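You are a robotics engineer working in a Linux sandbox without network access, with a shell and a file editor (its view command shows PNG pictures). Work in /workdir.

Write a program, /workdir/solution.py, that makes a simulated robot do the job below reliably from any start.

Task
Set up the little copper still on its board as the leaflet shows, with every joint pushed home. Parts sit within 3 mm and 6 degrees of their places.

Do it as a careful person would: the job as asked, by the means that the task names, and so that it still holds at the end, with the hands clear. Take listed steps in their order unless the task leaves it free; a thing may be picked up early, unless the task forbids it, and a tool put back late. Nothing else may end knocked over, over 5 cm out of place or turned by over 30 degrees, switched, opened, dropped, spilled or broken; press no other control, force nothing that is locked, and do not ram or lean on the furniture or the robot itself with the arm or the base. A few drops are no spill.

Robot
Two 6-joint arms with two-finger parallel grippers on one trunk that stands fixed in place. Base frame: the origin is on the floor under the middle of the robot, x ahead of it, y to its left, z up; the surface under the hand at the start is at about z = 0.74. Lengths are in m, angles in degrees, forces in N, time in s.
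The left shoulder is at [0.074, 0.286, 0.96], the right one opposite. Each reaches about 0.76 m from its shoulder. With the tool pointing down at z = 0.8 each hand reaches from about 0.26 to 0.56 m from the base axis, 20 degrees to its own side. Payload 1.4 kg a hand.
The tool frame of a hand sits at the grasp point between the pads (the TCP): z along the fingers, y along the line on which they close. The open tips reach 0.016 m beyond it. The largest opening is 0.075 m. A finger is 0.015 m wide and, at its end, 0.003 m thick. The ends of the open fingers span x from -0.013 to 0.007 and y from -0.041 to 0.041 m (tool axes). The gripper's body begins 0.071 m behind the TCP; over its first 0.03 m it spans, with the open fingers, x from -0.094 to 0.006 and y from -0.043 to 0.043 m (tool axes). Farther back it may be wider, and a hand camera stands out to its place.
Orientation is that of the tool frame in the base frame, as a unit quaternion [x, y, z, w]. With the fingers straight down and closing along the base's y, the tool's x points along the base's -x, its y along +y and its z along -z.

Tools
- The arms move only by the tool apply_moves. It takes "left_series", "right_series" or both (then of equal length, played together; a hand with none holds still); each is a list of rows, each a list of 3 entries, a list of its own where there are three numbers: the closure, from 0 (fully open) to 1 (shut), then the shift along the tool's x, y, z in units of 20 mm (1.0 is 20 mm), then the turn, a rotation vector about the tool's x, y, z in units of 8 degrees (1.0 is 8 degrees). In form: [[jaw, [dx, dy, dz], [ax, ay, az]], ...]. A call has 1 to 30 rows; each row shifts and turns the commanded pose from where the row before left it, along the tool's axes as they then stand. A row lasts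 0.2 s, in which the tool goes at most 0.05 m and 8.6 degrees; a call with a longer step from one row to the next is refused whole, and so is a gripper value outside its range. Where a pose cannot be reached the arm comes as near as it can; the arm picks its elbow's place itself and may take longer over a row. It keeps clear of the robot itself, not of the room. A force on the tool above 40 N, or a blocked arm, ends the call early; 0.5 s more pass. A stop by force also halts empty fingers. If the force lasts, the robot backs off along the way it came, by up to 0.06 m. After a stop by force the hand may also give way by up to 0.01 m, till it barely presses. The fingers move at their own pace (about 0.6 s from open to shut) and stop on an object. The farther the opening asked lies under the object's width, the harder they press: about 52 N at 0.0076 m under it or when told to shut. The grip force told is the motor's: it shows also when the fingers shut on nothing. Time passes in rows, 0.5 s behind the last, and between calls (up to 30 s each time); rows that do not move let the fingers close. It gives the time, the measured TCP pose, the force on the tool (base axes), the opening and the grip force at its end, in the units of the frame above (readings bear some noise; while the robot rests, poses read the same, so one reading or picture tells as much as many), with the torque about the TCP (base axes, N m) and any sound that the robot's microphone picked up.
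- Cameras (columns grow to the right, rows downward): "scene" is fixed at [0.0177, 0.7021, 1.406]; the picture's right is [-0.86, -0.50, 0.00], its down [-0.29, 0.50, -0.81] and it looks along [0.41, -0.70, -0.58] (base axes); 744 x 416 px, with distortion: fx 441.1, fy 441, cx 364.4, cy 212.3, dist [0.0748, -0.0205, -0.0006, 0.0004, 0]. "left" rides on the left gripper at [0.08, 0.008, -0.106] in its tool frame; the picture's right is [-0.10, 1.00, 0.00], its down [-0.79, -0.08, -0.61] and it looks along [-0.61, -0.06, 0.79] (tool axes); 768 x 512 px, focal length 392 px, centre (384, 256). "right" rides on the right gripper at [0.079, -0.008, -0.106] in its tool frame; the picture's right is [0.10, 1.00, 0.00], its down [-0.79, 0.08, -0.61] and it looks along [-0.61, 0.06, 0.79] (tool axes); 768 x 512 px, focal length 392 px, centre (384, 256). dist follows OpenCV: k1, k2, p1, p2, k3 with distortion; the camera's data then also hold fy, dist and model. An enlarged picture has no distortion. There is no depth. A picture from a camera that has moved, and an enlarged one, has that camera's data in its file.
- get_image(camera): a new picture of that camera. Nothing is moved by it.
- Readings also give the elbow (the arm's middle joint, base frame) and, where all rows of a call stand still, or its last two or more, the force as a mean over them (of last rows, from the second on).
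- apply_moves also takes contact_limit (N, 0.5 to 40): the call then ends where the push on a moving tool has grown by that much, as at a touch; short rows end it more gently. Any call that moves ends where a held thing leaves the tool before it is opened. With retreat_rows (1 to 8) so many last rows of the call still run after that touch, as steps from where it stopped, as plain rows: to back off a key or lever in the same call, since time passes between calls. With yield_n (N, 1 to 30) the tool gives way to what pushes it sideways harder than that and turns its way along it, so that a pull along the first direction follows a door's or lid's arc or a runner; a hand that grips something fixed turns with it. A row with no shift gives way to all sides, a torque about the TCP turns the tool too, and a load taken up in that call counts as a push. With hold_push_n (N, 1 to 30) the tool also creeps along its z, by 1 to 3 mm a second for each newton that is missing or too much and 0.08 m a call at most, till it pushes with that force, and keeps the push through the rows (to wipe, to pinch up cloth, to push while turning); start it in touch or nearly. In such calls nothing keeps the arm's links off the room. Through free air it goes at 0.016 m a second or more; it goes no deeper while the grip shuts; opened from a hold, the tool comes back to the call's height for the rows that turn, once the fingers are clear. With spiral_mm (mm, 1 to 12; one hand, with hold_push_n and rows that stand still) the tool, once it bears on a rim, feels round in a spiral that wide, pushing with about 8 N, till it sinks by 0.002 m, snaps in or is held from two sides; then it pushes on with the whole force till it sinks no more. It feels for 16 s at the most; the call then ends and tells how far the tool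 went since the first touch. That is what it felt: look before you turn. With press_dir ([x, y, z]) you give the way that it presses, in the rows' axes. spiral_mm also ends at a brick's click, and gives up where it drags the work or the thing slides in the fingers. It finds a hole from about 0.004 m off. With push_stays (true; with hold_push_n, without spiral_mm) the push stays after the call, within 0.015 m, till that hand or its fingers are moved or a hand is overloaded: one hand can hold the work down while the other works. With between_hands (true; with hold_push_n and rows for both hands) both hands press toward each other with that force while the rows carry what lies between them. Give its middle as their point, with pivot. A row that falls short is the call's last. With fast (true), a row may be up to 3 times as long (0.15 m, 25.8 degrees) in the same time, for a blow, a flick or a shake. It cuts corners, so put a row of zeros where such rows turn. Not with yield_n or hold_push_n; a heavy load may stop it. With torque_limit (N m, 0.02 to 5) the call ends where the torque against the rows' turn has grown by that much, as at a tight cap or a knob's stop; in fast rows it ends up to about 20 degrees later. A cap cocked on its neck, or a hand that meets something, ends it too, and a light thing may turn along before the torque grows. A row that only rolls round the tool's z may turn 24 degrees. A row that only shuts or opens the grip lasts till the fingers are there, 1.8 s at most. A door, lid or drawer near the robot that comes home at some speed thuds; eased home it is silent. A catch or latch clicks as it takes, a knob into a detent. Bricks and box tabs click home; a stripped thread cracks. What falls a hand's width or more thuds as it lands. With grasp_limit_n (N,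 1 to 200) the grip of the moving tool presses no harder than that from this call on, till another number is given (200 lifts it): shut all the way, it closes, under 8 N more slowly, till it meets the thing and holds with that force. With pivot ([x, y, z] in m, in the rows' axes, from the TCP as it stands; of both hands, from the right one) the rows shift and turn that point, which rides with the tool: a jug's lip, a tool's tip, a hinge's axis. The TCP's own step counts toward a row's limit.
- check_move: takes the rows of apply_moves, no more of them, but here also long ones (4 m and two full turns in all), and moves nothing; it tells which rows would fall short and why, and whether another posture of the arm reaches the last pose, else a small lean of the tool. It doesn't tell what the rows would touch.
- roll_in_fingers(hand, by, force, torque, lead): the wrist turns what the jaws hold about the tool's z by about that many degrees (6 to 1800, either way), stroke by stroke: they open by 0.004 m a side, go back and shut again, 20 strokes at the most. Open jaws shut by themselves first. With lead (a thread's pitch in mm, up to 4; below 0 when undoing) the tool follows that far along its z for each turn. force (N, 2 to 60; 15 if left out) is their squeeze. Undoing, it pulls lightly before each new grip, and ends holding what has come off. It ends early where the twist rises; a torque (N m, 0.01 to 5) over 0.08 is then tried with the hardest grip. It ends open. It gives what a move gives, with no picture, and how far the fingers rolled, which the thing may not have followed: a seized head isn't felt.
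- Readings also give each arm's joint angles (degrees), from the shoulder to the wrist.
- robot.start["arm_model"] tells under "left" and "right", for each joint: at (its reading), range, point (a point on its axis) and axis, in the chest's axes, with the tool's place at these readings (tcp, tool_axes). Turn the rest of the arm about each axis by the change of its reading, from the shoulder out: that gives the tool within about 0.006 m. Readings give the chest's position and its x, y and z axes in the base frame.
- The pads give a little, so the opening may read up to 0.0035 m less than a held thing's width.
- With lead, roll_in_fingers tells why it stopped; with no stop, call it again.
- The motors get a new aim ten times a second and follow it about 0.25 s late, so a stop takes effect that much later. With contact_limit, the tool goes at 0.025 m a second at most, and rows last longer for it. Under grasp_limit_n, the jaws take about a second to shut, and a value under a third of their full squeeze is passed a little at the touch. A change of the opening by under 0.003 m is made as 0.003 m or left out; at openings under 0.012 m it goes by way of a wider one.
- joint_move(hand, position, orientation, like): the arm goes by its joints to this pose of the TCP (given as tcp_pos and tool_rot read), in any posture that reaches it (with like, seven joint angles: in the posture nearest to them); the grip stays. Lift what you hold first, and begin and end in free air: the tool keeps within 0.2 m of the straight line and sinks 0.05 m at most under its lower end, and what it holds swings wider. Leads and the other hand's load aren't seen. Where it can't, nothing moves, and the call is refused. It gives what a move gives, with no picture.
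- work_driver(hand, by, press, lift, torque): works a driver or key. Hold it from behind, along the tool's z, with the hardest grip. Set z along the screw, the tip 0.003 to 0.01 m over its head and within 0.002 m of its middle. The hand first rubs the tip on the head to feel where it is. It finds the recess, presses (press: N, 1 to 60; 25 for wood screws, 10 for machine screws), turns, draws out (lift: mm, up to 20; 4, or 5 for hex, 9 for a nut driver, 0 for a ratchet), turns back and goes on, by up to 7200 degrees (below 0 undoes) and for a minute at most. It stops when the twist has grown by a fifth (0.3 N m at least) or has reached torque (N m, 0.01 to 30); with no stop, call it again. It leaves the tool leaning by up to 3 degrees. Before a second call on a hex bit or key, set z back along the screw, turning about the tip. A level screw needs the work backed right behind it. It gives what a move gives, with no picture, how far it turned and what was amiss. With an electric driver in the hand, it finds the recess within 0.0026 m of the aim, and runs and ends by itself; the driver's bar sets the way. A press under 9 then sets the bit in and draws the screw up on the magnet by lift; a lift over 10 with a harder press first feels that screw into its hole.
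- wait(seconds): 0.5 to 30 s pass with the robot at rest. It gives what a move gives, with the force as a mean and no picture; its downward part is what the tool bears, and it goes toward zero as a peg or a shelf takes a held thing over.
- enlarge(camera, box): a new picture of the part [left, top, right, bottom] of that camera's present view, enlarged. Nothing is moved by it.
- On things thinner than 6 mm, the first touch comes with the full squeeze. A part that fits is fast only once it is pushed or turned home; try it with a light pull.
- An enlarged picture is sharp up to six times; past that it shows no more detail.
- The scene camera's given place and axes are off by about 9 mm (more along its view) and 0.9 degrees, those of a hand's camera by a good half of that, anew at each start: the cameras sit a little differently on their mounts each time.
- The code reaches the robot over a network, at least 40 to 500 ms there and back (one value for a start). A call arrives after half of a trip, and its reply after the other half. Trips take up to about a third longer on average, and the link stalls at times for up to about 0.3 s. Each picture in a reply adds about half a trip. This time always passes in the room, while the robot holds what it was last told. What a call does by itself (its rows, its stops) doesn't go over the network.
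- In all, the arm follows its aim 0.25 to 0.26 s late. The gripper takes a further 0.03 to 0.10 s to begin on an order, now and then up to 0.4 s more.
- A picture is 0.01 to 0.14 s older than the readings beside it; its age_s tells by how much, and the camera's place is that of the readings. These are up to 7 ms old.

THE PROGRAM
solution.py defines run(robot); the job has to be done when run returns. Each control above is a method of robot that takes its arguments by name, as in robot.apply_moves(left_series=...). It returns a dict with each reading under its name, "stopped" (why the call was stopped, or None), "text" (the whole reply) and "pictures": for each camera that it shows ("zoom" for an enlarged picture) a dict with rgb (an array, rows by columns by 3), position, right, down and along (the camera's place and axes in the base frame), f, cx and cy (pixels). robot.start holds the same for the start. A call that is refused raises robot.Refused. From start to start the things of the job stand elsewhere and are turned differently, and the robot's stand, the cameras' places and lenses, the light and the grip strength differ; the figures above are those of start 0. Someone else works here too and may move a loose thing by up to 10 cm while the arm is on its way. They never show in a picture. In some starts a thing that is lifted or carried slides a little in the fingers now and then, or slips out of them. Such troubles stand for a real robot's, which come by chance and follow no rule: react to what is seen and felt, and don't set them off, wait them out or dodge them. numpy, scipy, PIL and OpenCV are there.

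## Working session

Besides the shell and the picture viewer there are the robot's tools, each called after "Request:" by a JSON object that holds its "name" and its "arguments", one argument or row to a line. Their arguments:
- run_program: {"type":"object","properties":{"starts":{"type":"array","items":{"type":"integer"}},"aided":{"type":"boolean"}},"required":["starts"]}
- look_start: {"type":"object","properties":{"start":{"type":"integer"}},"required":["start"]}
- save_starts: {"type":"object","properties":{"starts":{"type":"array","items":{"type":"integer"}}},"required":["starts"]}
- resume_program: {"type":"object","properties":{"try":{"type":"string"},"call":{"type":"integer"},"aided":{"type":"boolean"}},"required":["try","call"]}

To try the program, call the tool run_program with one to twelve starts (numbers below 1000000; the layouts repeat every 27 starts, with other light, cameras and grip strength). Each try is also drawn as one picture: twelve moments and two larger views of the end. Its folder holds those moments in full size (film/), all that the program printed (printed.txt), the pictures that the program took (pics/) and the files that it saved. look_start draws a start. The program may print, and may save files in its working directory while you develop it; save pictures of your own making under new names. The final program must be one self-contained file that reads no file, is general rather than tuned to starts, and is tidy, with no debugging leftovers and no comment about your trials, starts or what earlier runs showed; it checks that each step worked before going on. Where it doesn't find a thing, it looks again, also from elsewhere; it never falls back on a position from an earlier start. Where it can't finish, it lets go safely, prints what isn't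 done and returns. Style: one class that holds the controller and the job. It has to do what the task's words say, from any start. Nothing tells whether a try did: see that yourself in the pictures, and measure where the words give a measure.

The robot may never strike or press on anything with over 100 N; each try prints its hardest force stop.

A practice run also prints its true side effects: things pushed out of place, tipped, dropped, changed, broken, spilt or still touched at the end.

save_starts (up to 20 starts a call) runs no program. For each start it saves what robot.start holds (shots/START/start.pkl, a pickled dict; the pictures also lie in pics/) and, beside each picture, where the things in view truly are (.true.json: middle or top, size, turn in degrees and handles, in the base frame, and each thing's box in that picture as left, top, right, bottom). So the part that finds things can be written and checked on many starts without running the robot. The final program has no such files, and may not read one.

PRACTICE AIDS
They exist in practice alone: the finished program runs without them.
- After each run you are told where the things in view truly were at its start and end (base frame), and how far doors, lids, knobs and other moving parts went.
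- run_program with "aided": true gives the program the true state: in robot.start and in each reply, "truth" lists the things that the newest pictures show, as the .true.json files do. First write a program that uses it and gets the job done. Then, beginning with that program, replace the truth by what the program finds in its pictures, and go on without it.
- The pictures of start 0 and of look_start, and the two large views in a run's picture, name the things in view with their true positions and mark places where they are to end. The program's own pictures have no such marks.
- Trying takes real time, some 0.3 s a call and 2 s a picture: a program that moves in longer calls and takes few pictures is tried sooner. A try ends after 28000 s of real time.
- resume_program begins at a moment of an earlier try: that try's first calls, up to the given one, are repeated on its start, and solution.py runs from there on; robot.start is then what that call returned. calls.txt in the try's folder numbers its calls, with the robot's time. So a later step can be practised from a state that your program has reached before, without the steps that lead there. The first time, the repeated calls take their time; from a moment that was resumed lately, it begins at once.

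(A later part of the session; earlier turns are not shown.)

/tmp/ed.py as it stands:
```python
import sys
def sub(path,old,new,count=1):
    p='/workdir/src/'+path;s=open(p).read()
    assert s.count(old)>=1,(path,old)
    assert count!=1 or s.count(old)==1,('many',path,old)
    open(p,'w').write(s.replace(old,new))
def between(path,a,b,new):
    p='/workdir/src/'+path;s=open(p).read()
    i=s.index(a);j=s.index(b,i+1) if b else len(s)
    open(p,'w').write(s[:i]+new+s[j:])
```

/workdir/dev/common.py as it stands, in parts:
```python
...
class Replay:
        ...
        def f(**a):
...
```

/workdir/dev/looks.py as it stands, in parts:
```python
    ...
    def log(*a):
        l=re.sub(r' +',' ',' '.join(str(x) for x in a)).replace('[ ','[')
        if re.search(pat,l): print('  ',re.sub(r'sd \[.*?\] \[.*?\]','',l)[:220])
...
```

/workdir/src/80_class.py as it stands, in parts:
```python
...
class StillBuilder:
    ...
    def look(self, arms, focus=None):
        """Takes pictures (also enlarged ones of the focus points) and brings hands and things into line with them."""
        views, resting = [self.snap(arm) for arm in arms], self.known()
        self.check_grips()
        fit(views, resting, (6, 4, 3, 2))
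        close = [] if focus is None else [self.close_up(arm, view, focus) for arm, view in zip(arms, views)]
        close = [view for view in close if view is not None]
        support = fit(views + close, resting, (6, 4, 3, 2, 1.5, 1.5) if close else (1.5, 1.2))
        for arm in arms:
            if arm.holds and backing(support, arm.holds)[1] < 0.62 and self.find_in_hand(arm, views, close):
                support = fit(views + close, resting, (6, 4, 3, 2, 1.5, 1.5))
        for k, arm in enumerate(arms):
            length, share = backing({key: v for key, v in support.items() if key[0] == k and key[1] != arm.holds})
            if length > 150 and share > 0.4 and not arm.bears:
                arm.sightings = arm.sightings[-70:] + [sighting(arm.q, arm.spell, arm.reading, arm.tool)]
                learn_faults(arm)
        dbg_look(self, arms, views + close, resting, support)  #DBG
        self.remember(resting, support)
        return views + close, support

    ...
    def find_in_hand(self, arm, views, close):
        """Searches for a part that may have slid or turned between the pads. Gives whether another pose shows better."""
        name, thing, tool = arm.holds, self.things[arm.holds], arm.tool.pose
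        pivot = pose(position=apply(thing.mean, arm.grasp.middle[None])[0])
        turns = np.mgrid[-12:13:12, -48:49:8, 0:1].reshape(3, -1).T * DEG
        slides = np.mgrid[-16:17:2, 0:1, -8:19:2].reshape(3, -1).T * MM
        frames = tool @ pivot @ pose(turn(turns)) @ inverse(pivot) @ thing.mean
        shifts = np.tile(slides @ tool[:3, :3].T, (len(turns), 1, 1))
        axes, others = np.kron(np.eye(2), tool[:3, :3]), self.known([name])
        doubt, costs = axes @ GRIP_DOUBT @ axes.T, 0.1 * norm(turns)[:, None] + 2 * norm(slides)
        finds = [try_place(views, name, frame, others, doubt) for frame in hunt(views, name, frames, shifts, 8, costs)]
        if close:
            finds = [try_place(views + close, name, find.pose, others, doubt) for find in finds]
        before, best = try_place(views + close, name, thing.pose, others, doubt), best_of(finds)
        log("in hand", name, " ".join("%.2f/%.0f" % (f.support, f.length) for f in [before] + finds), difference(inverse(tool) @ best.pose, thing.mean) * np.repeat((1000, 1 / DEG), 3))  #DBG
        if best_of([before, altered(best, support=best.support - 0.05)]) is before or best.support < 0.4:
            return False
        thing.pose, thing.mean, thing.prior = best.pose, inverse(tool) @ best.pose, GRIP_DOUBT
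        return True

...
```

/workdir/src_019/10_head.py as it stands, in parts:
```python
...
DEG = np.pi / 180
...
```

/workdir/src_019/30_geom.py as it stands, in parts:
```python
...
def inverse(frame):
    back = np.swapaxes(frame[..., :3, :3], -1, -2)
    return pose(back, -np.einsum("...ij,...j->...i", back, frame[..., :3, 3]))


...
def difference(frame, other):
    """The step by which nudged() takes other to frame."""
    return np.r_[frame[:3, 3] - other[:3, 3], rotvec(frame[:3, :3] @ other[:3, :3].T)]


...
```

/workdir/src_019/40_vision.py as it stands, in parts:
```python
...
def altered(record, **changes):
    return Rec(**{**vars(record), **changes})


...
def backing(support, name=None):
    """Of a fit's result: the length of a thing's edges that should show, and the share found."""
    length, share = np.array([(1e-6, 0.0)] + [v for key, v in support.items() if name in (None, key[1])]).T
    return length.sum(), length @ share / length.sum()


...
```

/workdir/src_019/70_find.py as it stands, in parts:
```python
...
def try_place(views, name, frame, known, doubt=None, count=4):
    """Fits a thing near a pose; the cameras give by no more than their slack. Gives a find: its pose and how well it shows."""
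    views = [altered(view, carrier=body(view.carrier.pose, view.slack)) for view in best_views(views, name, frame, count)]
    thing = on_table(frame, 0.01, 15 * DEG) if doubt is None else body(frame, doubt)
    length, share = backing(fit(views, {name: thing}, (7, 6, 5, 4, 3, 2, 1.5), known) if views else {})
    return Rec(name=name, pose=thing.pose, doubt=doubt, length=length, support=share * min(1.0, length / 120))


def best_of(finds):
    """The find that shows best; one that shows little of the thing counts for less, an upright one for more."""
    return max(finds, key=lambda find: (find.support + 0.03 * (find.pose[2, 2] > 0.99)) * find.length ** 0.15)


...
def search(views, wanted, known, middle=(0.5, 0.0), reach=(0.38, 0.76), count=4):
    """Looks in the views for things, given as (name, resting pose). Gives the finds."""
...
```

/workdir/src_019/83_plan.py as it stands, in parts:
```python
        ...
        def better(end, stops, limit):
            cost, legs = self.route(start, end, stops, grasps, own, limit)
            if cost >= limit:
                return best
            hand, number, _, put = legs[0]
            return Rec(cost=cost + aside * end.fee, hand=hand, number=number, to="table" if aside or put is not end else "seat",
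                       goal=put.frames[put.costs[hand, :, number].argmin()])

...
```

```bash
cd /workdir/dev; cat > e_tmp.py <<'E'
from ed import *
sub('80_class.py','''            if arm.holds and backing(support, arm.holds)[1] < 0.62 and self.find_in_hand(arm, views, close):''','''            share = backing(support, arm.holds)[1] if arm.holds else 1.0
            if share < 0.62 and self.find_in_hand(arm, views, close, share):''')
sub('80_class.py','''views, close):
        """Searches for a part that may have slid or turned between the pads. Gives whether another pose shows better."""''','''views, close, share):
        """Searches for a part that may have slid or turned between the pads. Gives whether a pose shows a better share."""''')
between('80_class.py','        before, best = try_place(views + close','        thing.pose, thing.mean, thing.prior = best.pose','''        unmoved = try_place(views + close, name, thing.pose, others, doubt)
        best = best_of([unmoved] + [altered(find, support=find.support - 0.05) for find in finds])
        log("in hand", name, " ".join("%.2f/%.0f" % (f.support, f.length) for f in [unmoved] + finds), difference(inverse(tool) @ best.pose, thing.mean) * np.repeat((1000, 1 / DEG), 3))  #DBG
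        if best.support < max(share + 0.03, 0.35):
            return False
''')
E
python3 e_tmp.py; python3 looks.py 019_start3 thermometer 660 684 "^look|in hand" | sed -E 's/\/[0-9]+ / /g; s/look . .*ther:/ther:/' | cut -c1-150; grep -h "released" ../runs/019_*/log.txt | python3 -c "
import sys,re,numpy as np,collections
nom={'cup':(65,0,18),'burner':(-65,0,18),'stand':(65,0,18),'furnace':(-65,0,18),'tub':(65,0,74),'boiler':(-65,0,60),'worm':(65,0,86),'sieve':(-65,0,121),'dome':(-65,0,128),'neck':(0,0,156),'thermometer':(-43.2,0,216)}
d=collections.defaultdict(list)
for l in sys.stdin:
    m=re.search(r'TRUE\(\d+\) (\w+) rel \[(.*?)\] z \[(.*?)\] tilt (\d+)',l)
    r=[float(x) for x in m[2].split()];z=float(m[3].split()[0]);n=nom[m[1]]
    d[m[1]].append((np.hypot(r[0]-n[0],r[1]),z-n[2],int(m[4])))
for k,v in d.items(): print(k,'xy',np.round(sorted(x[0] for x in v)[-3:],1),'z',sorted({x[1] for x in v}),'tilt',max(x[2] for x in v))
"
```

```text
660
   in hand thermometer 0.59 0.60 0.62 0.56 0.35 0.54 0.36 0.59 0.38 [0.83 0.09 -0.98 -0.82 0.76 0.56]
   ther:1077/0.61 neck:1974/0.83
    TRUE(4) thermometer rel [-42.28   1.32] z [254. 279.] tilt 2 yaw 66.0 est [-42.78   1.95] lean 0.3
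667
   in hand thermometer 0.57 0.61 0.55 0.56 0.56 0.34 0.60 0.25 0.32 [0.18 0.08 -0.24 -0.88 0.47 0.49]
   ther:1086/0.55 neck:1972/0.82
    TRUE(8) thermometer rel [-42.36   2.32] z [252. 277.] tilt 2 yaw 66.0 est [-43.77   2.42] lean 0.4
678
   in hand thermometer 0.72 0.72 0.74 0.63 0.62 0.68 0.71 0.23 0.40 [-0. 0.09 0.45 -1.55 -1.25 0.87]
   ther:1095/0.72 neck:2044/0.83
    TRUE(12) thermometer rel [-43.27   1.23] z [231. 256.] tilt 2 yaw 66.0 est [-44.21   1.75] lean 2.5
cup xy [1.5 1.8 1.9] z [0.0] tilt 0
burner xy [1.4 1.5 1.5] z [-1.0, 0.0] tilt 7
stand xy [1.2 1.3 1.3] z [0.0] tilt 0
furnace xy [1.2 1.2 1.5] z [0.0] tilt 0
tub xy [1.4 1.5 1.7] z [0.0] tilt 0
boiler xy [1.2 1.3 1.5] z [0.0] tilt 0
worm xy [1.7 1.9 2.2] z [0.0] tilt 0
sieve xy [1.6 1.9 2.5] z [0.0] tilt 0
dome xy [2.1 2.2 2.5] z [0.0] tilt 0
neck xy [1.4 1.4 2.2] z [0.0] tilt 0
thermometer xy [2.1 2.2 2.5] z [0.0] tilt 0
```

```bash
cd /workdir/dev; cat > t_acc.py <<'E'
import sys,re,glob,numpy as np,collections
nom={'cup':(65,0,18),'burner':(-65,0,18),'stand':(65,0,18),'furnace':(-65,0,18),'tub':(65,0,74),'boiler':(-65,0,60),'worm':(65,0,86),'sieve':(-65,0,121),'dome':(-65,0,128),'neck':(0,0,156),'thermometer':(-43.2,0,216)}
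d=collections.defaultdict(list)
np.set_printoptions(precision=1,suppress=True)
F=lambda s:[float(x) for x in s.split()]
for f in sum((glob.glob(f'/workdir/runs/{r}_*/log.txt') for r in sys.argv[1:]),[]):
  seen=touch=None
  for l in open(f):
    if m:=re.search(r'seen off \[(.*?)\]',l): seen=F(m[1])
    if m:=re.search(r'touch off \[(.*?)\]',l): touch=F(m[1])
    if m:=re.search(r'released off \[(.*?)\].*TRUE\(\d+\) (\w+) rel \[(.*?)\] z \[(.*?)\] tilt (\d+).*est \[(.*?)\]',l):
        n=nom[m[2]];d[m[2]].append((*F(m[1])[:2],*seen[:2],*touch[:2],np.hypot(*(np.array(F(m[3]))-n[:2])),np.hypot(*(np.array(F(m[6]))-n[:2]))))
for k,v in d.items():
    v=np.array(v);print('%-7s'%k[:7],len(v),'touch',v[:,4:6].mean(0),v[:,4:6].std(0),'seen',v[:,2:4].mean(0),v[:,2:4].std(0),'released',v[:,:2].mean(0),v[:,:2].std(0),'true',np.sort(v[:,6])[-3:],'est',np.sort(v[:,7])[-3:])
E
python3 t_acc.py 017 019
```

```text
cup     15 touch [0. 0.] [0.5 0.6] seen [0.4 0.2] [0.8 0.9] released [ 0.2 -0. ] [0.5 0.4] true [1.5 1.8 1.9] est [0.9 0.9 1. ]
burner  15 touch [ 0.  -0.1] [0.6 0.9] seen [ 0.3 -0.1] [1.  1.1] released [ 0.3 -0.1] [0.6 0.5] true [1.4 1.5 1.5] est [0.9 0.9 0.9]
stand   14 touch [ 0.3 -0.1] [0.3 0.5] seen [ 0.2 -0.2] [0.6 1. ] released [0.3 0.1] [0.4 0.4] true [1.2 1.3 1.3] est [0.8 0.9 0.9]
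furnace 14 touch [-0.4  0.6] [0.4 1.1] seen [-0.6  0.4] [0.9 1.1] released [-0.   0.2] [0.5 0.6] true [1.2 1.2 1.5] est [1.  1.  1.1]
tub     14 touch [ 0.3 -0.1] [0.8 0.7] seen [ 0.1 -0. ] [0.6 1. ] released [0.2 0. ] [0.4 0.6] true [1.4 1.5 1.7] est [1.2 1.2 1.4]
boiler  14 touch [-0.   0.2] [0.8 0.8] seen [-0.1  0.1] [0.7 0.9] released [ 0.2 -0.2] [0.4 0.8] true [1.2 1.3 1.5] est [1.5 1.6 1.8]
worm    14 touch [-0.1 -0.1] [0.7 0.5] seen [0.1 0.3] [0.9 0.6] released [0.3 0.3] [0.3 0.3] true [1.8 1.9 2.2] est [1.6 2.1 2.2]
sieve   14 touch [-0.4  0.3] [0.6 0.8] seen [-0.2 -0.1] [0.7 0.9] released [-0.  -0.1] [0.4 0.5] true [2.  2.2 2.5] est [1.7 1.8 2.2]
dome    14 touch [0.3 0.1] [0.6 0.6] seen [0.5 0.3] [0.9 0.7] released [0.4 0.1] [0.5 0.4] true [2.1 2.2 2.5] est [2.  2.3 2.6]
neck    14 touch [ 0.2 -0.1] [0.6 0.6] seen [ 0.5 -0.1] [0.8 0.9] released [ 0.4 -0.1] [0.3 0.4] true [1.4 2.  2.2] est [1.7 1.7 2.6]
thermom 13 touch [0.5 0.2] [0.6 0.8] seen [0.5 0.1] [0.8 0.9] released [0.3 0. ] [0.2 0.2] true [2.2 2.5 2.8] est [2.  2.3 3.1]
```

```bash
cd /workdir; wc -l src/*.py; ls runs | tail -30; cat src/84_handle.py
```

```text
    22 src/10_head.py
    84 src/20_shapes.py
   279 src/30_geom.py
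   288 src/40_vision.py
   301 src/50_arm.py
   138 src/60_parts.py
   170 src/70_find.py
   362 src/80_class.py
   249 src/82_survey.py
   205 src/83_plan.py
   282 src/84_handle.py
   112 src/86_job.py
   133 src/95_debug.py
  2625 total
013_start8
014_start0
014_start12
014_start17
014_start2
014_start7
014_start8
015_start11
015_start12
015_start16
015_start2
015_start7
015_start8
016_start2
017_start11
017_start12
017_start16
017_start19
017_start2
017_start6
019_start1
019_start10
019_start12
019_start13
019_start14
019_start3
019_start4
019_start5
019_start6
019_start9

    # ------------------------------------------------------------ taking and putting

    def draw_back(self, arm):
        """Draws a hand out from among the things: straight up with a part, else the freest way."""
        tool, arm.command, arm.bears = arm.tool.pose, arm.reading, False
        direction = UP if arm.holds else self.way_in(arm, tool, arm.width, self.around(arm))[1]
        lengths = np.arange(0, PARTS[arm.holds].over + 0.011 if arm.holds else APPROACH + 0.011, 0.005)
        tools = shifted(tool, np.outer(lengths, direction))
        gaps = self.gaps(arm, order_for(arm, tools)[1], tools, arm.width, self.around(arm), self.load_of(arm))
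        if (best := np.minimum(gaps, 0.022).argmax()) > 0:
            self.slide(arm, tools[best], 0.008)

    def rise(self, arm):
        """Lifts a hand straight up, as far as it is free to go, out of the spaces in which things may lie unseen."""
        heights, load = np.arange(0, 0.2, 0.01), self.load_of(arm)
        tools = shifted(arm.tool.pose, np.outer(heights, UP))
        _, q, room = order_for(arm, tools)
        gaps, risks = (self.gaps(arm, q, tools, arm.width, things, load) for things in (self.obstacles(), self.hazards()))
        gaps = np.minimum(gaps, self.gaps_to_other(arm, q, tools))
        free = np.cumprod((heights == 0) | ((room > 2 * DEG) & (gaps > min(gaps[0], 0.01) - MM))) > 0
        if (best := np.where(free, np.minimum(risks + 0.01 * heights, 0.01), -1).argmax()) > 0:
            self.slide(arm, tools[best])

    def sight_part(self, arm, name):
        """Looks at a part that is about to be taken, and makes sure that it is still there."""
        thing = self.things[name]
        if thing.parent is None:
            thing.prior = table_doubt(thing.mean, 3 * MM, 3 * DEG)
        length, share = backing(self.look([arm])[1], name)
        if name in self.lost or (length > 100 and share < (0.4 if thing.parent is None else 0.25)):
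            self.lose(name)
            raise Trouble(f"the {name} is not where it was")
        return thing.pose

    def take(self, name, plan):
        """Brings the open fingers round a part, by sight, and shuts them."""
        arm, thing, grasp = plan.arm, self.things[name], plan.grasp
        thing.pose, thing.mean = thing.pose @ plan.twin, thing.mean @ plan.twin
        tool = thing.pose @ grasp.frame
        direction = self.way_in(arm, tool, open_width(grasp.width), self.around(arm))[1]
        self.open_to(arm, open_width(grasp.width))
        with self.trying(arm, name, tool):
            self.travel(arm, shifted(tool, APPROACH * direction))
            near = shifted(self.sight_part(arm, name) @ grasp.frame, 0.018 * direction)
            self.slide(arm, near, touch=12)
            self.settle(arm, near, 1.0 * MM)
            tool = self.sight_part(arm, name) @ grasp.frame
            for _ in range(3):
                self.slide(arm, tool, 0.005, touch=8)
                if norm(difference(tool, arm.tool.pose)[:3]) < 3 * MM:
                    break
            else:
                raise Trouble(f"the fingers met something on their way to the {name}")
            self.settle(arm, tool, 0.8 * MM)
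            self.grip(arm, name, grasp)

    def pick(self, name, plan):
        """Takes a part and lifts it. If it then hangs by the very tips, it is put down to be taken anew."""
        arm, thing, lift = plan.arm, self.things[name], self.lift_for(name)
        self.park(self.other(arm))
        self.worker = arm
        self.take(name, plan)
        self.slide(arm, shifted(arm.tool.pose, lift * UP), 0.008)
        self.look([arm])
        meant, middle = (apply(frame, plan.grasp.middle[None])[0] for frame in (inverse(plan.grasp.frame), self.things[name].mean))
        log("on the pads", meant * 1000, "->", middle * 1000)  #DBG
        insecure = norm(middle - meant) > 3 * MM and (middle[2] > 13.5 * MM or middle[0] > 3.5 * MM)
        if insecure and thing.parent is None and self.retaken.count(name) < 2:
            self.retaken.append(name)
            if plan.cost < GOOD_ENOUGH:
                self.put_down(arm, thing.pose)
            else:
                self.set_aside(arm)
            raise Trouble(f"the {name} has slid in the fingers")

    def pass_on(self, arm, plan):
        """Holds a part out in the air for the other hand to take it, and lets go of it."""
        name, held, taker = arm.holds, self.things[arm.holds], self.other(arm)
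        self.travel(arm, self.tool_at(arm, plan.goal))
        self.look([arm])
        arm.holds, self.things[name] = None, body(held.pose, spread(6 * MM, 3 * DEG), body(np.eye(4)))
        try:
            self.take(name, plan.onward)
        finally:
            if not taker.holds:
                arm.holds, self.things[name] = name, held
                self.lost.discard(name)
        self.worker = taker
        self.open_and_leave(arm)
        self.look([taker])

    @contextmanager
    def trying(self, arm, name, tool):
        """Notes the tool's pose as one to avoid if the step fails while the part is still at hand."""
        try:
            yield
        except Trouble:
            if name not in self.lost:
                arm.failures.append(tool)
            raise

    def grip(self, arm, name, grasp):
        """Shuts the fingers on a part, which from then on rides with the tool."""
        self.open_to(arm, 0.0, grasp_limit_n=grasp.force)
        self.call("wait", seconds=0.5)
        log("gripped", name, "width %.1f of %.1f" % (arm.width * 1000, grasp.width * 1000), difference(arm.tool.pose, self.things[name].pose @ grasp.frame) * 1000)  #DBG
        if not max(grasp.width - 4.5 * MM, 0.3 * grasp.width) < arm.width < grasp.width + 4 * MM:
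            self.open_to(arm, open_width(grasp.width))
            raise Trouble(f"the fingers did not close on the {name} as they should")
        held = self.things[name] = body(self.things[name].pose, GRIP_DOUBT, arm.tool)
        held.mean[1, 3] -= apply(held.mean, grasp.middle[None])[0, 1]
        arm.holds, arm.grasp, arm.held_width, arm.spell = name, grasp, arm.width, arm.spell + 1

    def tool_at(self, arm, goal, height=0.0):
        """The tool's pose that has the held part at a height over the goal."""
        return shifted(goal, height * UP) @ inverse(self.things[arm.holds].mean)

    def height_over(self, arm, goal):
        return self.things[arm.holds].pose[2, 3] - goal[2, 3]

    def lower(self, arm, goal):
        """Lowers the held part straight down to the goal's height, or till it bears on something."""
        for _ in range(3):
            drop = self.height_over(arm, goal) + 2 * MM
            if drop < 3.5 * MM or not self.slide(arm, shifted(arm.tool.pose, -drop * UP), 0.003, touch=8):
                break

    def press(self, arm):
        """Pushes the held part down, in steps that take back what the soft arm yields sideways, and eases off again."""
        rest = arm.reading
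        for _ in range(3):
            deeper = nudged(arm.command, difference(rest, arm.reading) * (1, 1, 0, 1, 1, 1) - np.r_[1.5 * MM * UP, 0, 0, 0])
            self.play(arm, np.array([arm.command, deeper, deeper]))
        log("pressed", arm.force, difference(arm.reading, rest) * np.repeat((1000, 1 / DEG), 3))  #DBG
        for _ in range(2):
            self.play(arm, np.array([arm.command, arm.reading, arm.reading]))

    def open_and_leave(self, arm):
        arm.holds, arm.bears, arm.spell = None, False, arm.spell + 1
        self.open_to(arm, release_width(arm.grasp.width))
        direction = self.way_in(arm, arm.tool.pose, arm.width, self.around(arm))[1]
        self.slide(arm, shifted(arm.tool.pose, APPROACH * direction), 0.008)

    def let_go(self, arm, thing):
        """Draws the hand away from the part that it holds, which is now thing."""
        self.things[arm.holds] = thing
        self.open_and_leave(arm)

    def put_down(self, arm, goal):
        """Sets the held part on the table."""
        name = arm.holds
        with self.trying(arm, name, self.tool_at(arm, goal)):
            self.travel(arm, self.tool_at(arm, goal, LIFT))
            self.look([arm])
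            self.travel(arm, self.tool_at(arm, goal, LIFT))
        self.lower(arm, goal)
        self.let_go(arm, on_table(grounded(name, goal), 4 * MM, 4 * DEG))
        self.look([arm])

    def set_aside(self, arm):
        """Puts a held part on the table: so that it rests there if that can be done, else as it is."""
        name, frame = arm.holds, self.things[arm.holds].pose
        spots = sorted(self.free_spots(name), key=lambda spot: bearing(arm.hand, spot)[1])
        goals = [grounded(name, shifted(frame, spot - middle_of(name, frame))) for spot in spots]
        self.attempt(self.park, self.other(arm))
        for goal in ([plan.goal] if (plan := self.plan(name, aside=True)) else []) + goals:
            if arm.holds:
                self.attempt(self.put_down, arm, goal)

    # ------------------------------------------------------------ seating

    def aligned(self, name, goal):
        """Of the poses that seat a part, the one nearest to goal."""
        seat = self.seat_of(name)
        if name in SYMMETRY:
            return min(seat @ twins(name, 1), key=lambda frame: norm(difference(frame, goal)[3:]))
        return pose(swing(goal[:3, 2], seat[:3, 2]) @ goal[:3, :3], seat[:3, 3])

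    def watch(self, arm, name, goal):
        """Brings the other hand's camera to where it sees the held part and its seat.

        Gives the arms to look with and the points to look at.
        """
        watcher, spec, thing = self.other(arm), PARTS[name], self.things[name]
        points = shape_of(name).coarse
        feet = [apply(goal, points[(points[:, 2] < z + spec.entry + 0.004) & (x * points[:, 0] >= 0)]) for x, z in
                ([(1, 0.0), (-1, 0.021)] if name == "neck" else [(0, 0.0)])]
        if name == "worm":
            feet = [foot + 0.06 * UP for foot in feet]
        zone = np.vstack(feet)
        holder = unit((zone.mean(0) - (arm.tool.pose @ arm.mount)[:3, 3]))

        def worth(view):
            across = norm(np.cross(holder, unit(zone.mean(0) - lens_of(view)[:3, 3])))
            shares = [self.shown_share(view, base, self.things[base].pose, zone) for base in bases_of(name)]
            return 1.5 * across + 3 * self.shown_share(view, name, thing.pose) + 3 * min(shares)

        self.open_to(watcher, 0.0, grasp_limit_n=10)
        tool = self.vantage(watcher, zone.mean(0) + 0.015 * UP, (15, 42), (0.24, 0.42), worth)
        if tool is not None:
            self.travel(watcher, tool)
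        return Rec(arms=[arm] if tool is None else [watcher, arm], zone=zone, grip=thing.mean)

    def look_at_work(self, name, watch):
        """Looks closely at a part and its seat, and makes sure that what it goes on is still there. Gives the views."""
        views, support = self.look(watch.arms, np.vstack([watch.zone, apply(self.things[name].pose, shape_of(name).coarse)]))
        for base in bases_of(name):
            length, share = backing(support, base)
            if base in PARTS and length > 300 and share < 0.4:
                self.confirm(base, views)
            if base not in self.seated + ["board"] or "board" in self.lost:
                raise Trouble(f"the {base} is not where it was")
        return views

    def confirm(self, name, views):
        """Measures anew how a part sits on its base. If it does not show there, it counts as lost."""
        find = self.on_seat(name, views)
        self.lose(name)
        if find.support > 0.3:
            self.note(find)

    def line_up(self, arm, name, goal, height, watch):
        """Holds the part straight over its seat at a height, by sight. Gives the seat as last seen."""
        for _ in range(4):
            self.settle(arm, self.tool_at(arm, goal, height))
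            self.look_at_work(name, watch)
            goal = self.aligned(name, goal)
            miss = difference(shifted(goal, height * UP), self.things[name].pose)
            log("line up", name, "h %.0f" % (height * 1000), "miss", miss[:3] * 1000, miss[3:] / DEG)  #DBG
            slid = difference(inverse(self.things[name].mean), inverse(watch.grip))
            if norm(slid[:3]) > 5 * MM or norm(slid[3:]) > 8 * DEG:
                tools = np.array([self.tool_at(arm, goal, share * height) for share in (0, 0.5, 1)])
                if self.nearness(arm, tools, arm.width, self.around(arm)) > GOOD_ENOUGH:
                    raise Trouble(f"the {name} has slid in the fingers")
            if norm(miss[:2]) < 1.5 * MM and abs(miss[2]) < 3 * MM and norm(miss[3:]) < 2 * DEG:
                break
        self.settle(arm, self.tool_at(arm, goal, height), 0.4 * MM)
        return goal

    def push_home(self, arm, name, goal, watch):
        """Lowers and presses the part into its seat. Gives how far it is then seen to be off."""
        self.lower(arm, goal)
        log("touch", dbg_height(self, name, goal), arm.force)  #DBG
        arm.bears = True
        self.press(arm)
        self.things[name].prior = GRIP_DOUBT / 4
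        self.look_at_work(name, watch)
        log("seen", dbg_height(self, name, goal))  #DBG
        arm.bears = False
        return difference(self.things[name].pose, self.aligned(name, goal))

    def seat(self, arm, name, goal):
        """Puts the held part in its place and pushes it home."""
        spec = PARTS[name]
        with self.trying(arm, name, self.tool_at(arm, goal)):
            self.travel(arm, self.tool_at(arm, goal, spec.over))
            watch = self.watch(arm, name, goal)
            goal = self.line_up(arm, name, goal, spec.over, watch)
            for allowed in (3 * MM, 3 * MM, spec.entry):
                low = self.tool_at(arm, goal, spec.entry + 4 * MM)
                self.slide(arm, low, 0.005, touch=10 if low[2, 3] < arm.tool.pose[2, 3] else None)
                goal = self.line_up(arm, name, goal, spec.entry + 4 * MM, watch)
                off = self.push_home(arm, name, goal, watch)
                if off[2] < allowed and norm(off[:2]) < 4 * MM and norm(off[3:]) < 6 * DEG:
                    break
            else:
                raise Trouble(f"the {name} does not go into its place")
            self.let_go(arm, body(self.aligned(name, goal), SEAT_DOUBT, self.things[spec.base]))
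            self.confirm(name, self.look_at_work(name, watch))
            log("released", dbg_height(self, name, goal), dbg_truth(self, name))  #DBG
            if name not in self.seated:
                raise Trouble(f"the {name} does not sit as it should")

    def on_seat(self, name, views):
        """The best find of a part on its seat or a little over it."""
        near = self.things[name].pose if name in self.things and self.things[name].pose[2, 2] > 0.9 else np.eye(4)
        seat, heights = self.aligned(name, near), np.arange(0, PARTS[name].entry + 4 * MM, 3.5 * MM)
        finds = [try_place(views, name, shifted(seat, height * UP), self.known([name]), SEAT_DOUBT) for height in heights]
        find = max(finds, key=lambda find: find.support - 5 * abs(find.pose[2, 3] - seat[2, 3]))
        log("on seat", name, "len %.0f" % find.length, " ".join("%.2f@%.1f" % (f.support, (f.pose[2, 3] - seat[2, 3]) * 1000) for f in finds), difference(find.pose, seat) * np.repeat((1000, 1 / DEG), 3))  #DBG
        return find
```

```bash
cd /workdir; cat src/10_head.py src/60_parts.py src/70_find.py
```

```text
"""Sets up the copper still on its board, in the order of the leaflet.

The arms' readings are only roughly right, so the work is guided by sight: shape models
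of the parts are fitted to the edges in the pictures, together with the cameras' poses.
One hand holds a part while the other hand's camera watches it being lined up.
"""
from contextlib import contextmanager
from functools import lru_cache
from types import SimpleNamespace as Rec

import cv2
import numpy as np
from scipy.linalg import block_diag
from scipy.sparse.csgraph import dijkstra
from scipy.spatial import ConvexHull
from scipy.spatial.transform import Rotation

MM = 0.001
DEG = np.pi / 180
TABLE_Z = 0.74
UP = np.array([0.0, 0.0, 1.0])
BALL = np.array([v / np.linalg.norm(v) for v in np.mgrid[-1:2, -1:2, -1:2].reshape(3, -1).T if v.any()])


# ---------------------------------------------------------------- the parts and how to hold them

def part(base, x, z, entry, over, grasps):
    """A part sits at (x, 0, z) on its base, the last entry mm of its way in a socket, and comes in from over mm above.

    Grasps are (middle, closing direction, width, force, cost); those off the diameter serve at the end of the reach.
    """
    return Rec(base=base, seat=pose(position=(x * MM, 0, z * MM)), entry=entry * MM, over=over * MM, grasps=grasps)


X, Y, Z = (1, 0, 0), (0, 1, 0), (0, 0, 1)
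ROUND_TUBE = [(0.151 * np.sin(a), np.cos(a), 0.989 * np.sin(a)) for a in np.arange(-72, 91, 18) * DEG]
PARTS = {
    "cup": part("board", 65, 18, 6.5, 35, [((0, 0, 36), Y, 40.5, 22, 0), ((0, 0, 20), Y, 35, 22, 0.8),
                                           ((0, 0, 5), Y, 32, 22, 0.8), ((-7, 0, 39), Y, 38, 22, 5.0)]),
    "burner": part("board", -65, 18, 6.5, 35, [((0, 0, 14), Y, 44, 35, 0), ((0, 0, 16), Y, 44, 35, 0.3),
                                               ((0, 0, 7), Y, 44, 35, 0.6), ((0, 0, 29.5), Y, 14, 35, 1.6),
                                               ((0, 0, 21), Y, 44, 35, 1.3), ((-7, 0, 21), Y, 42, 35, 5.0)]),
    "stand": part("board", 65, 18, 10, 65, [((0, 0, 58), Y, 58, 40, 0)]
                  + [((x, 0, z), Y, 58, 60, 0.7) for x, z in ((-30, 56), (30, 56), (-38, 20), (38, 20))]
                  + [((x, 0, 59), X, 29, 60, 0.9) for x in (-31.5, 31.5)]
                  + [((x, y, 61), X, 32, 60, 1.6) for x in (-30, 30) for y in (-5, 5)]
                  + [((x, y, z), X, 16, 60, 1.2) for x in (-38, 38) for y, z in ((-20, 30), (20, 30), (0, 9))]
                  + [((x, y, 58), Z, 12, 60, 1.2) for x in (-17, 17) for y in (-22, 22)]),
    "furnace": part("board", -65, 18, 6.5, 58, [((0, 47.5, 47), Y, 7, 60, 0), ((0, 45.5, 6), Y, 3, 60, 0.8)]),
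    "tub": part("stand", 0, 56, 7.5, 32, [((0, 36.5, 72.5), Y, 5, 60, 0), ((0, 35.5, 75), Y, 8, 60, 2.5),
                                          ((0, 0, 3), Y, 40, 60, 1.0)]),
    "boiler": part("furnace", 0, 42, 10, 34, [((0, 0, 70), Y, 56, 40, 0), ((0, 26.5, 71), Y, 3, 60, 1.5)]),
    "worm": part("tub", 0, 12, 10, 88, [((0, 0, 75), Y, 21, 60, 0), ((0, 0, 45), Y, 44.5, 25, 1.0)]),
    "sieve": part("boiler", 0, 61, 15.5, 40, [((0, 0, 25), Y, 14, 25, 0), ((0, 0, 2), Y, 48.4, 25, 1.0),
                                              ((-2, 0, 30), Y, 13.5, 25, 5.0)]),
    "dome": part("boiler", 0, 68, 8, 48, [((0, 0, 55), Y, 21, 60, 0), ((0, 0, 24), Y, 60, 60, 0.6)]),
    "neck": part("dome", 65, 28, 12, 36, [((x, 0, 46 - 0.153 * x), axis, 12, 60, 0.8 * abs(axis[2]) + abs(x) / 40)
                                          for x in (0, -22, 24, 46) for axis in ROUND_TUBE]),
    "thermometer": part("neck", -43.2, 60, 13, 36, [((0, 0, 18.5), Y, 30, 60, 0), ((0, 0, 21), Y, 30, 60, 0.5),
                                                    ((0, 0, 5), Y, 6.4, 60, 1.0), ((-6, 0, 22), Y, 27.5, 60, 6.0)]),
}
# Where on the pads a grasp's middle may lie, and the cost of that: the nearer to the tips, the sooner it slides out.
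PAD_POINTS = [((-6, 0, 0), 0.0), ((-3, 0, 6), 0.25), ((-3, 0, 9), 0.4), ((-3, 0, 12), 0.7), ((-3, 0, 15), 1.4)]
FIXTURES = ["board", "pipe holder", "block"]
SYMMETRY = {"board": 1, "pipe holder": 1, "leaflet": 1, "neck": 1, "stand": 2, "block": 4}
NECK_IN_HOLDER = pose(position=(0, 0, 6 * MM))
APPROACH, LIFT, CRUISE = 0.045, 0.035, 0.105
CARRY = (0.03, 0.03, 0.03, 0.04, 0.05, 0.065, 0.08, 0.1, 0.13, 0.17)
GOOD_ENOUGH = 4.5
FEES = {"upright": 2.0, "lying": 3.5, "hand-over": 2.5}
TRIES = 16
NOT_SEEN = "the {} is nowhere to be seen"
SEAT_DOUBT = spread(1.5 * MM, 2.5 * DEG, 2 * MM)
LOOSE_DOUBT = spread(5 * MM, 12 * DEG)
GRIP_DOUBT = np.diag(np.square([2.5 * MM, 1.0 * MM, 2.5 * MM, 2.5 * DEG, 5 * DEG, 2.5 * DEG]))
GRIP_DRIFT = np.diag(np.square([0.7 * MM, 0.2 * MM, 0.7 * MM, 0.3 * DEG, 1 * DEG, 0.3 * DEG]))


def bases_of(name):
    return ["dome", "worm"] if name == "neck" else [PARTS[name].base]


def twins(name, count):
    """The turns about its own axis that leave a part as it was; count of them if it is round."""
    return pose(rot(2, np.linspace(0, 2 * np.pi, SYMMETRY.get(name, count), endpoint=False)))


def open_width(width):
    return min(width + 0.016, FULL_OPENING)


def release_width(width):
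    return min(width + 0.011, FULL_OPENING)


@lru_cache(None)
def grasps_of(name):
    """The tool poses, in a part's frame, in which the fingers hold it without touching it elsewhere."""
    grasps = []
    for middle, closing, width, force, cost in PARTS[name].grasps:
        pads = PAD_POINTS[:None if width > 13 and name not in SYMMETRY else -1]
        for y in np.outer((1, -1) if name in SYMMETRY or middle[1] else (1,), closing):
            down = unit(y[2] * y - UP + (0, 1e-6, 0))
            for angle in np.arange(-180, 180, 10 if name in SYMMETRY else 5) * DEG:
                z = turn(angle * y) @ down
                axes = np.column_stack([np.cross(y, z), y, z])
                for point, extra in pads:
                    frame = pose(axes, (middle - axes @ point) * MM)
                    openings = (width * MM + 3 * MM, (width * MM + open_width(width * MM)) / 2, open_width(width * MM))
                    gaps = [gap_to_things(placed_balls(frame, hand_balls(o)), [(name, np.eye(4))]) for o in openings]
                    if gaps[0] > -0.8 * MM and min(gaps[1:]) > 1.2 * MM:
                        grasps.append(Rec(frame=frame, width=width * MM, force=force, middle=np.array(middle) * MM,
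                                          cost=cost + extra + 0.5 * (1 + z[2])))
    return grasps


@lru_cache(None)
def resting_poses(name):
    """The poses, round the origin and at height 0, in which a part can lie on a table; upright comes first."""
    shape = shape_of(name)
    downs = {"stand": [-UP, UP, X, Y], "neck": [Y, np.negative(Y)]}.get(name, [-UP])
    if name in PARTS and name not in SYMMETRY:
        grid = np.mgrid[1:60:2, 0:1, 0:90].reshape(3, -1).T * MM
        mass = np.average(grid[:, 2], weights=grid[:, 0] * (distance(shape, grid) < 0.5 * MM))
        around = -rot(1, np.arange(20, 181) * DEG)[:, :, 2]
        height = ((shape.skin - mass * UP) @ around.T).max(0)
        downs = downs + [around[k] for k in range(5, len(around)) if k == k - 5 + height[k - 5:k + 6].argmin()]
    frames = [pose(swing(np.array(down), -UP) if down[2] < 0.9999 else rot(0, np.pi)) for down in downs]
    return [shifted(f, -np.r_[apply(f, shape.middle[None])[0, :2], apply(f, shape.skin)[:, 2].min()]) for f in frames]


@lru_cache(None)
def attitudes(name):
    """All the ways, some 15 degrees apart, in which a fallen part may be turned, as poses with its middle at the origin."""
    if name in SYMMETRY:
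        leans = [np.eye(3)] + [rest[:3, :3] for rest in resting_poses(name)]
        turns = [rot(2, yaw) @ lean for lean in leans for yaw in np.arange(0, 360, 10) * DEG]
    else:
        turns = [rot(2, yaw) @ rot(1, lean) for lean in np.arange(0, 181, 15) * DEG
                 for yaw in np.linspace(0, 2 * np.pi, 1 + int(23 * np.sin(lean)), endpoint=False)]
    return pose(turns) @ pose(position=-shape_of(name).middle)


def cheapest_route(start, seat, stops, own):
    """The cheapest way, with up to three stops, as far as the costs at its places are known.

    Gives its cost and its legs: (hand's number, grasp's number, place to take from, place to put).
    """
    places = [seat, *stops]
    least, fees = np.array([place.least for place in places]), np.array([stop.fee for stop in stops])
    remaining, onward = [np.r_[0.0, fees + np.inf]], [own + seat.least]
    for _ in range(3 if stops else 0):
        remaining.append(np.r_[0.0, fees + (least[1:] + onward[-1]).min((1, 2))])
        onward.append(own + (least + remaining[-1][:, None, None]).min(0))
    cost, place, legs = (start.least + onward[-1]).min(), start, []
    while np.isfinite(cost) and place is not seat:
        hand, grasp = np.unravel_index((place.least + onward.pop()).argmin(), place.least.shape)
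        legs.append((hand, grasp, place, places[(least[:, hand, grasp] + remaining.pop()).argmin()]))
        place = legs[-1][-1]
    return cost, legs


# ---------------------------------------------------------------- searching the table

# Poses from which the left hand surveys the table, mirrored for the right: x, y, z, heading, tilt.
SURVEY = [(0.29, 0.51, 0.95, -20, 5), (0.29, 0.32, 0.95, -40, -5), (0.45, 0.25, 0.95, -70, 0), (0.33, 0.10, 0.98, -25, 10),
          (0.31, 0.09, 0.98, 50, -5), (0.47, 0.10, 0.95, -20, 20), (0.53, 0.23, 0.95, 10, 25), (0.45, 0.46, 0.95, -10, 10),
          (0.46, 0.40, 0.95, 80, 5), (0.39, 0.47, 0.95, 90, -5), (0.27, 0.30, 0.97, 75, 0)]
CELL = 4 * MM
LEVELS = np.arange(3, 84, 9) * MM


def table_share(views, low, cells, known):
    """For a grid of levels over the table: in what share of the views the bare table shows through each cell."""
    total = np.zeros((len(LEVELS), cells[1], cells[0], 2), np.float32)
    x, y = np.meshgrid(low[0] + CELL * np.arange(cells[0]), low[1] + CELL * np.arange(cells[1]))
    for view in views:
        hidden = view.hidden.copy()
        for name, frame, *_ in view.screens + known:
            if in_sight(view, name, frame):
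                cover(view, hidden, apply(frame, shape_of(name).coarse))
        layers = np.dstack([view.table * (1 - hidden), 1 - hidden]).astype(np.float32)
        for k, level in enumerate(LEVELS):
            pixels, depth = project(view, np.stack([x, y, 0 * x + TABLE_Z + level], -1))
            weight = np.where(depth > 0.05, 0.16 / np.maximum(depth, 0.3) ** 2, 0)[..., None]
            total[k] += weight * cv2.remap(layers, np.clip(pixels, -9, 9000).astype(np.float32), None, cv2.INTER_LINEAR)
    return (total[..., 0] + 0.1) / (total[..., 1] + 0.2)


def likely_places(share, low, name, rest, count):
    """The poses, resting like rest, at which a thing would cover no table and have table round it; the best first."""
    shape = shape_of(name)
    span = 2 * np.pi / (SYMMETRY.get(name, np.inf) if is_level(rest) else 1)
    yaws = np.linspace(0, span, max(1, int(span / (10 * DEG))), endpoint=False)
    if name == "leaflet":
        yaws = np.arange(-110, -69, 2) * DEG
    half = int((norm(apply(rest, shape.coarse)[:, :2]).max() + 0.014) / CELL)
    levels = LEVELS[LEVELS < apply(rest, shape.coarse)[:, 2].max()][:len(share)]
    z, y, x = np.meshgrid(levels, *[CELL * np.arange(-half, half + 1)] * 2, indexing="ij")
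    gap = distance(shape, apply(inverse(rest), np.stack([x, y, z], -1).reshape(-1, 3))).reshape(x.shape)
    inside, shell = gap < 1.5 * MM, (gap > 4 * MM) & (gap < 13 * MM)
    kernel = np.float32(shell / shell.sum() - 1.3 * inside / inside.sum())
    scores = []
    for yaw in yaws:
        turning = cv2.getRotationMatrix2D((half, half), -yaw / DEG, 1)
        scores.append(sum(cv2.filter2D(layer, -1, cv2.warpAffine(k, turning, k.shape), borderType=cv2.BORDER_REPLICATE)
                          for layer, k in zip(share, kernel)))
    scores, found = np.array(scores), []
    for _ in range(count):
        k, row, column = np.unravel_index(scores.argmax(), scores.shape)
        place = standing(low[0] + CELL * column, low[1] + CELL * row, yaws[k]) @ rest
        found.append((scores[k, row, column], place))
        alike = abs(wrap((yaws - yaws[k]) * 2 * np.pi / (span or 1))) < 1.0
        scores[alike, max(row - 4, 0):row + 5, max(column - 4, 0):column + 5] = -9
    return found


def is_level(frame):
    return abs(frame[2, 2]) > 0.9998


def table_doubt(frame, shift, yaw):
    """The doubt about a thing on the table; how a toppled one leans is not known well."""
    return spread(shift, 0.15 * DEG, 0.25 * MM, yaw) if is_level(frame) else spread(shift, yaw / 2, shift / 3, yaw)


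def on_table(frame, shift=1.0 * MM, yaw=1.0 * DEG):
    return body(frame, table_doubt(frame, shift, yaw))


def middle_of(name, frame):
    return apply(frame, shape_of(name).middle[None])[..., 0, :]


def grounded(name, frame):
    """The pose moved up or down till the thing touches the table."""
    return shifted(frame, (TABLE_Z - apply(frame, shape_of(name).skin)[:, 2].min()) * UP)


def levelled(name, frame):
    """The pose made exact if it is nearly that of a thing standing on the table, or upside down on it."""
    level = grounded(name, pose(swing(frame[:3, 2], np.sign(frame[2, 2]) * UP) @ frame[:3, :3], frame[:3, 3]))
    return level if abs(frame[2, 2]) > np.cos(3 * DEG) and abs(level[2, 3] - frame[2, 3]) < 2 * MM else frame


def is_home(off):
    """Whether a part that is off its seat by this step counts as home."""
    return bool(norm(off[:2]) < 2.5 * MM and abs(off[2]) < 2.5 * MM and norm(off[3:]) < 4.5 * DEG)


def points_of(name, frame):
    """A thing's surface as balls without radius."""
    return np.pad(apply(frame, shape_of(name).coarse), ((0, 0), (0, 1)))


def overlaps(name, frame, things, depth=6 * MM):
    """Whether a thing at a pose would lie in one of the things, which are (name, pose) pairs."""
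    own = points_of(name, frame)
    return any(min(gap_to_things(own, [other]), gap_to_things(points_of(*other), [(name, frame)])) < -depth
               or norm(own.mean(0) - points_of(*other).mean(0)) < 2 * depth for other in things)


def encloses(name, frame, point):
    """Whether a point lies well within a thing's bounds."""
    shape = shape_of(name)
    return bool(np.all(abs(apply(inverse(frame), point[None])[0] - shape.middle) < np.multiply((0.35, 0.35, 0.5), shape.high - shape.low)))


def best_views(views, name, frame, count):
    """The views that show most of a thing."""
    points, sizes = apply(frame, shape_of(name).coarse[::3]), []
    for view in views:
        pixels, depth = project(view, points)
        sizes.append(in_picture(view, pixels, depth).mean() ** 2 / max(depth.mean(), 0.2))
    return [views[k] for k in np.argsort(sizes)[::-1][:count] if sizes[k]]


def try_place(views, name, frame, known, doubt=None, count=4):
    """Fits a thing near a pose; the cameras give by no more than their slack. Gives a find: its pose and how well it shows."""
    views = [altered(view, carrier=body(view.carrier.pose, view.slack)) for view in best_views(views, name, frame, count)]
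    thing = on_table(frame, 0.01, 15 * DEG) if doubt is None else body(frame, doubt)
    length, share = backing(fit(views, {name: thing}, (7, 6, 5, 4, 3, 2, 1.5), known) if views else {})
    return Rec(name=name, pose=thing.pose, doubt=doubt, length=length, support=share * min(1.0, length / 120))


def best_of(finds):
    """The find that shows best; one that shows little of the thing counts for less, an upright one for more."""
    return max(finds, key=lambda find: (find.support + 0.03 * (find.pose[2, 2] > 0.99)) * find.length ** 0.15)


def hunt(views, name, frames, shifts, count, costs=0.0):
    """Of the poses that the frames take when each is moved by its row of shifts: the few unlike ones that fit best."""
    scores = sum((shift_scores(view, name, frames, shifts) / len(views) for view in views), np.zeros(shifts.shape[:2])) - costs
    shape, found = shape_of(name), []
    marks = apply(frames, shape.middle + np.outer((-1, 1), shape.radius * unit(UP + (name in SYMMETRY))))
    marks = marks[:, None] + shifts[:, :, None]
    for _ in range(count):
        best = np.unravel_index(scores.argmax(), scores.shape)
        found.append(shifted(frames[best[0]], shifts[best]))
        scores[norm(marks - marks[best]).max(-1) < min(0.25 * shape.radius, 8 * MM)] = -9
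    return found


def hunt_fallen(views, name, middle, reach, known):
    """Finds of a part that lies, turned any way, on the table or on the known things within reach of a point."""
    steps, half = int(reach / CELL), int((reach + shape_of(name).radius) / CELL) + 2
    cells = np.moveaxis(np.mgrid[-half:half + 1, -half:half + 1, 0:55], 0, -1) * CELL + (*middle[:2], TABLE_Z)
    balls = np.pad(cells, [(0, 0)] * 3 + [(0, 1)])[..., None, :]
    solid = gap_to_things(balls, [(other, thing.pose) for other, thing in known.items()]) < CELL / 2
    relief = np.float32(np.where(solid, cells[..., 2], TABLE_Z).max(-1))
    grid = np.mgrid[-steps:steps + 1, -steps:steps + 1].reshape(2, -1).T
    reliefs = [relief] + [cv2.erode(relief, np.ones((3, 3)))] * bool(np.ptp(relief))
    shifts = []
    for points in apply(attitudes(name), shape_of(name).coarse):
        x, y = np.moveaxis(grid[:, None] + np.int32(np.round(points[:, :2] / CELL)) + half, -1, 0)
        shifts.append(np.vstack([np.c_[middle[:2] + CELL * grid, (ground[x, y] - points[:, 2]).max(1)] for ground in reliefs]))
    frames = hunt(best_views(views, name, pose(position=middle), 3), name, attitudes(name), np.array(shifts), 6 + steps)
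    return [try_place(views, name, frame, known, LOOSE_DOUBT) for frame in frames]


def search(views, wanted, known, middle=(0.5, 0.0), reach=(0.38, 0.76), count=4):
    """Looks in the views for things, given as (name, resting pose). Gives the finds."""
    low, cells = np.subtract(middle, reach), np.int32(2 * np.array(reach) / CELL)
    others = [(name, thing.pose) for name, thing in known.items()]
    share, finds = table_share(views, low, cells, others), []
    for name, rest in wanted:
        for score, frame in likely_places(share, low, name, rest, count):
            if score > 0.0 and not overlaps(name, frame, others, 10 * MM):
                finds.append(try_place(views, name, frame, known))
    return finds
```

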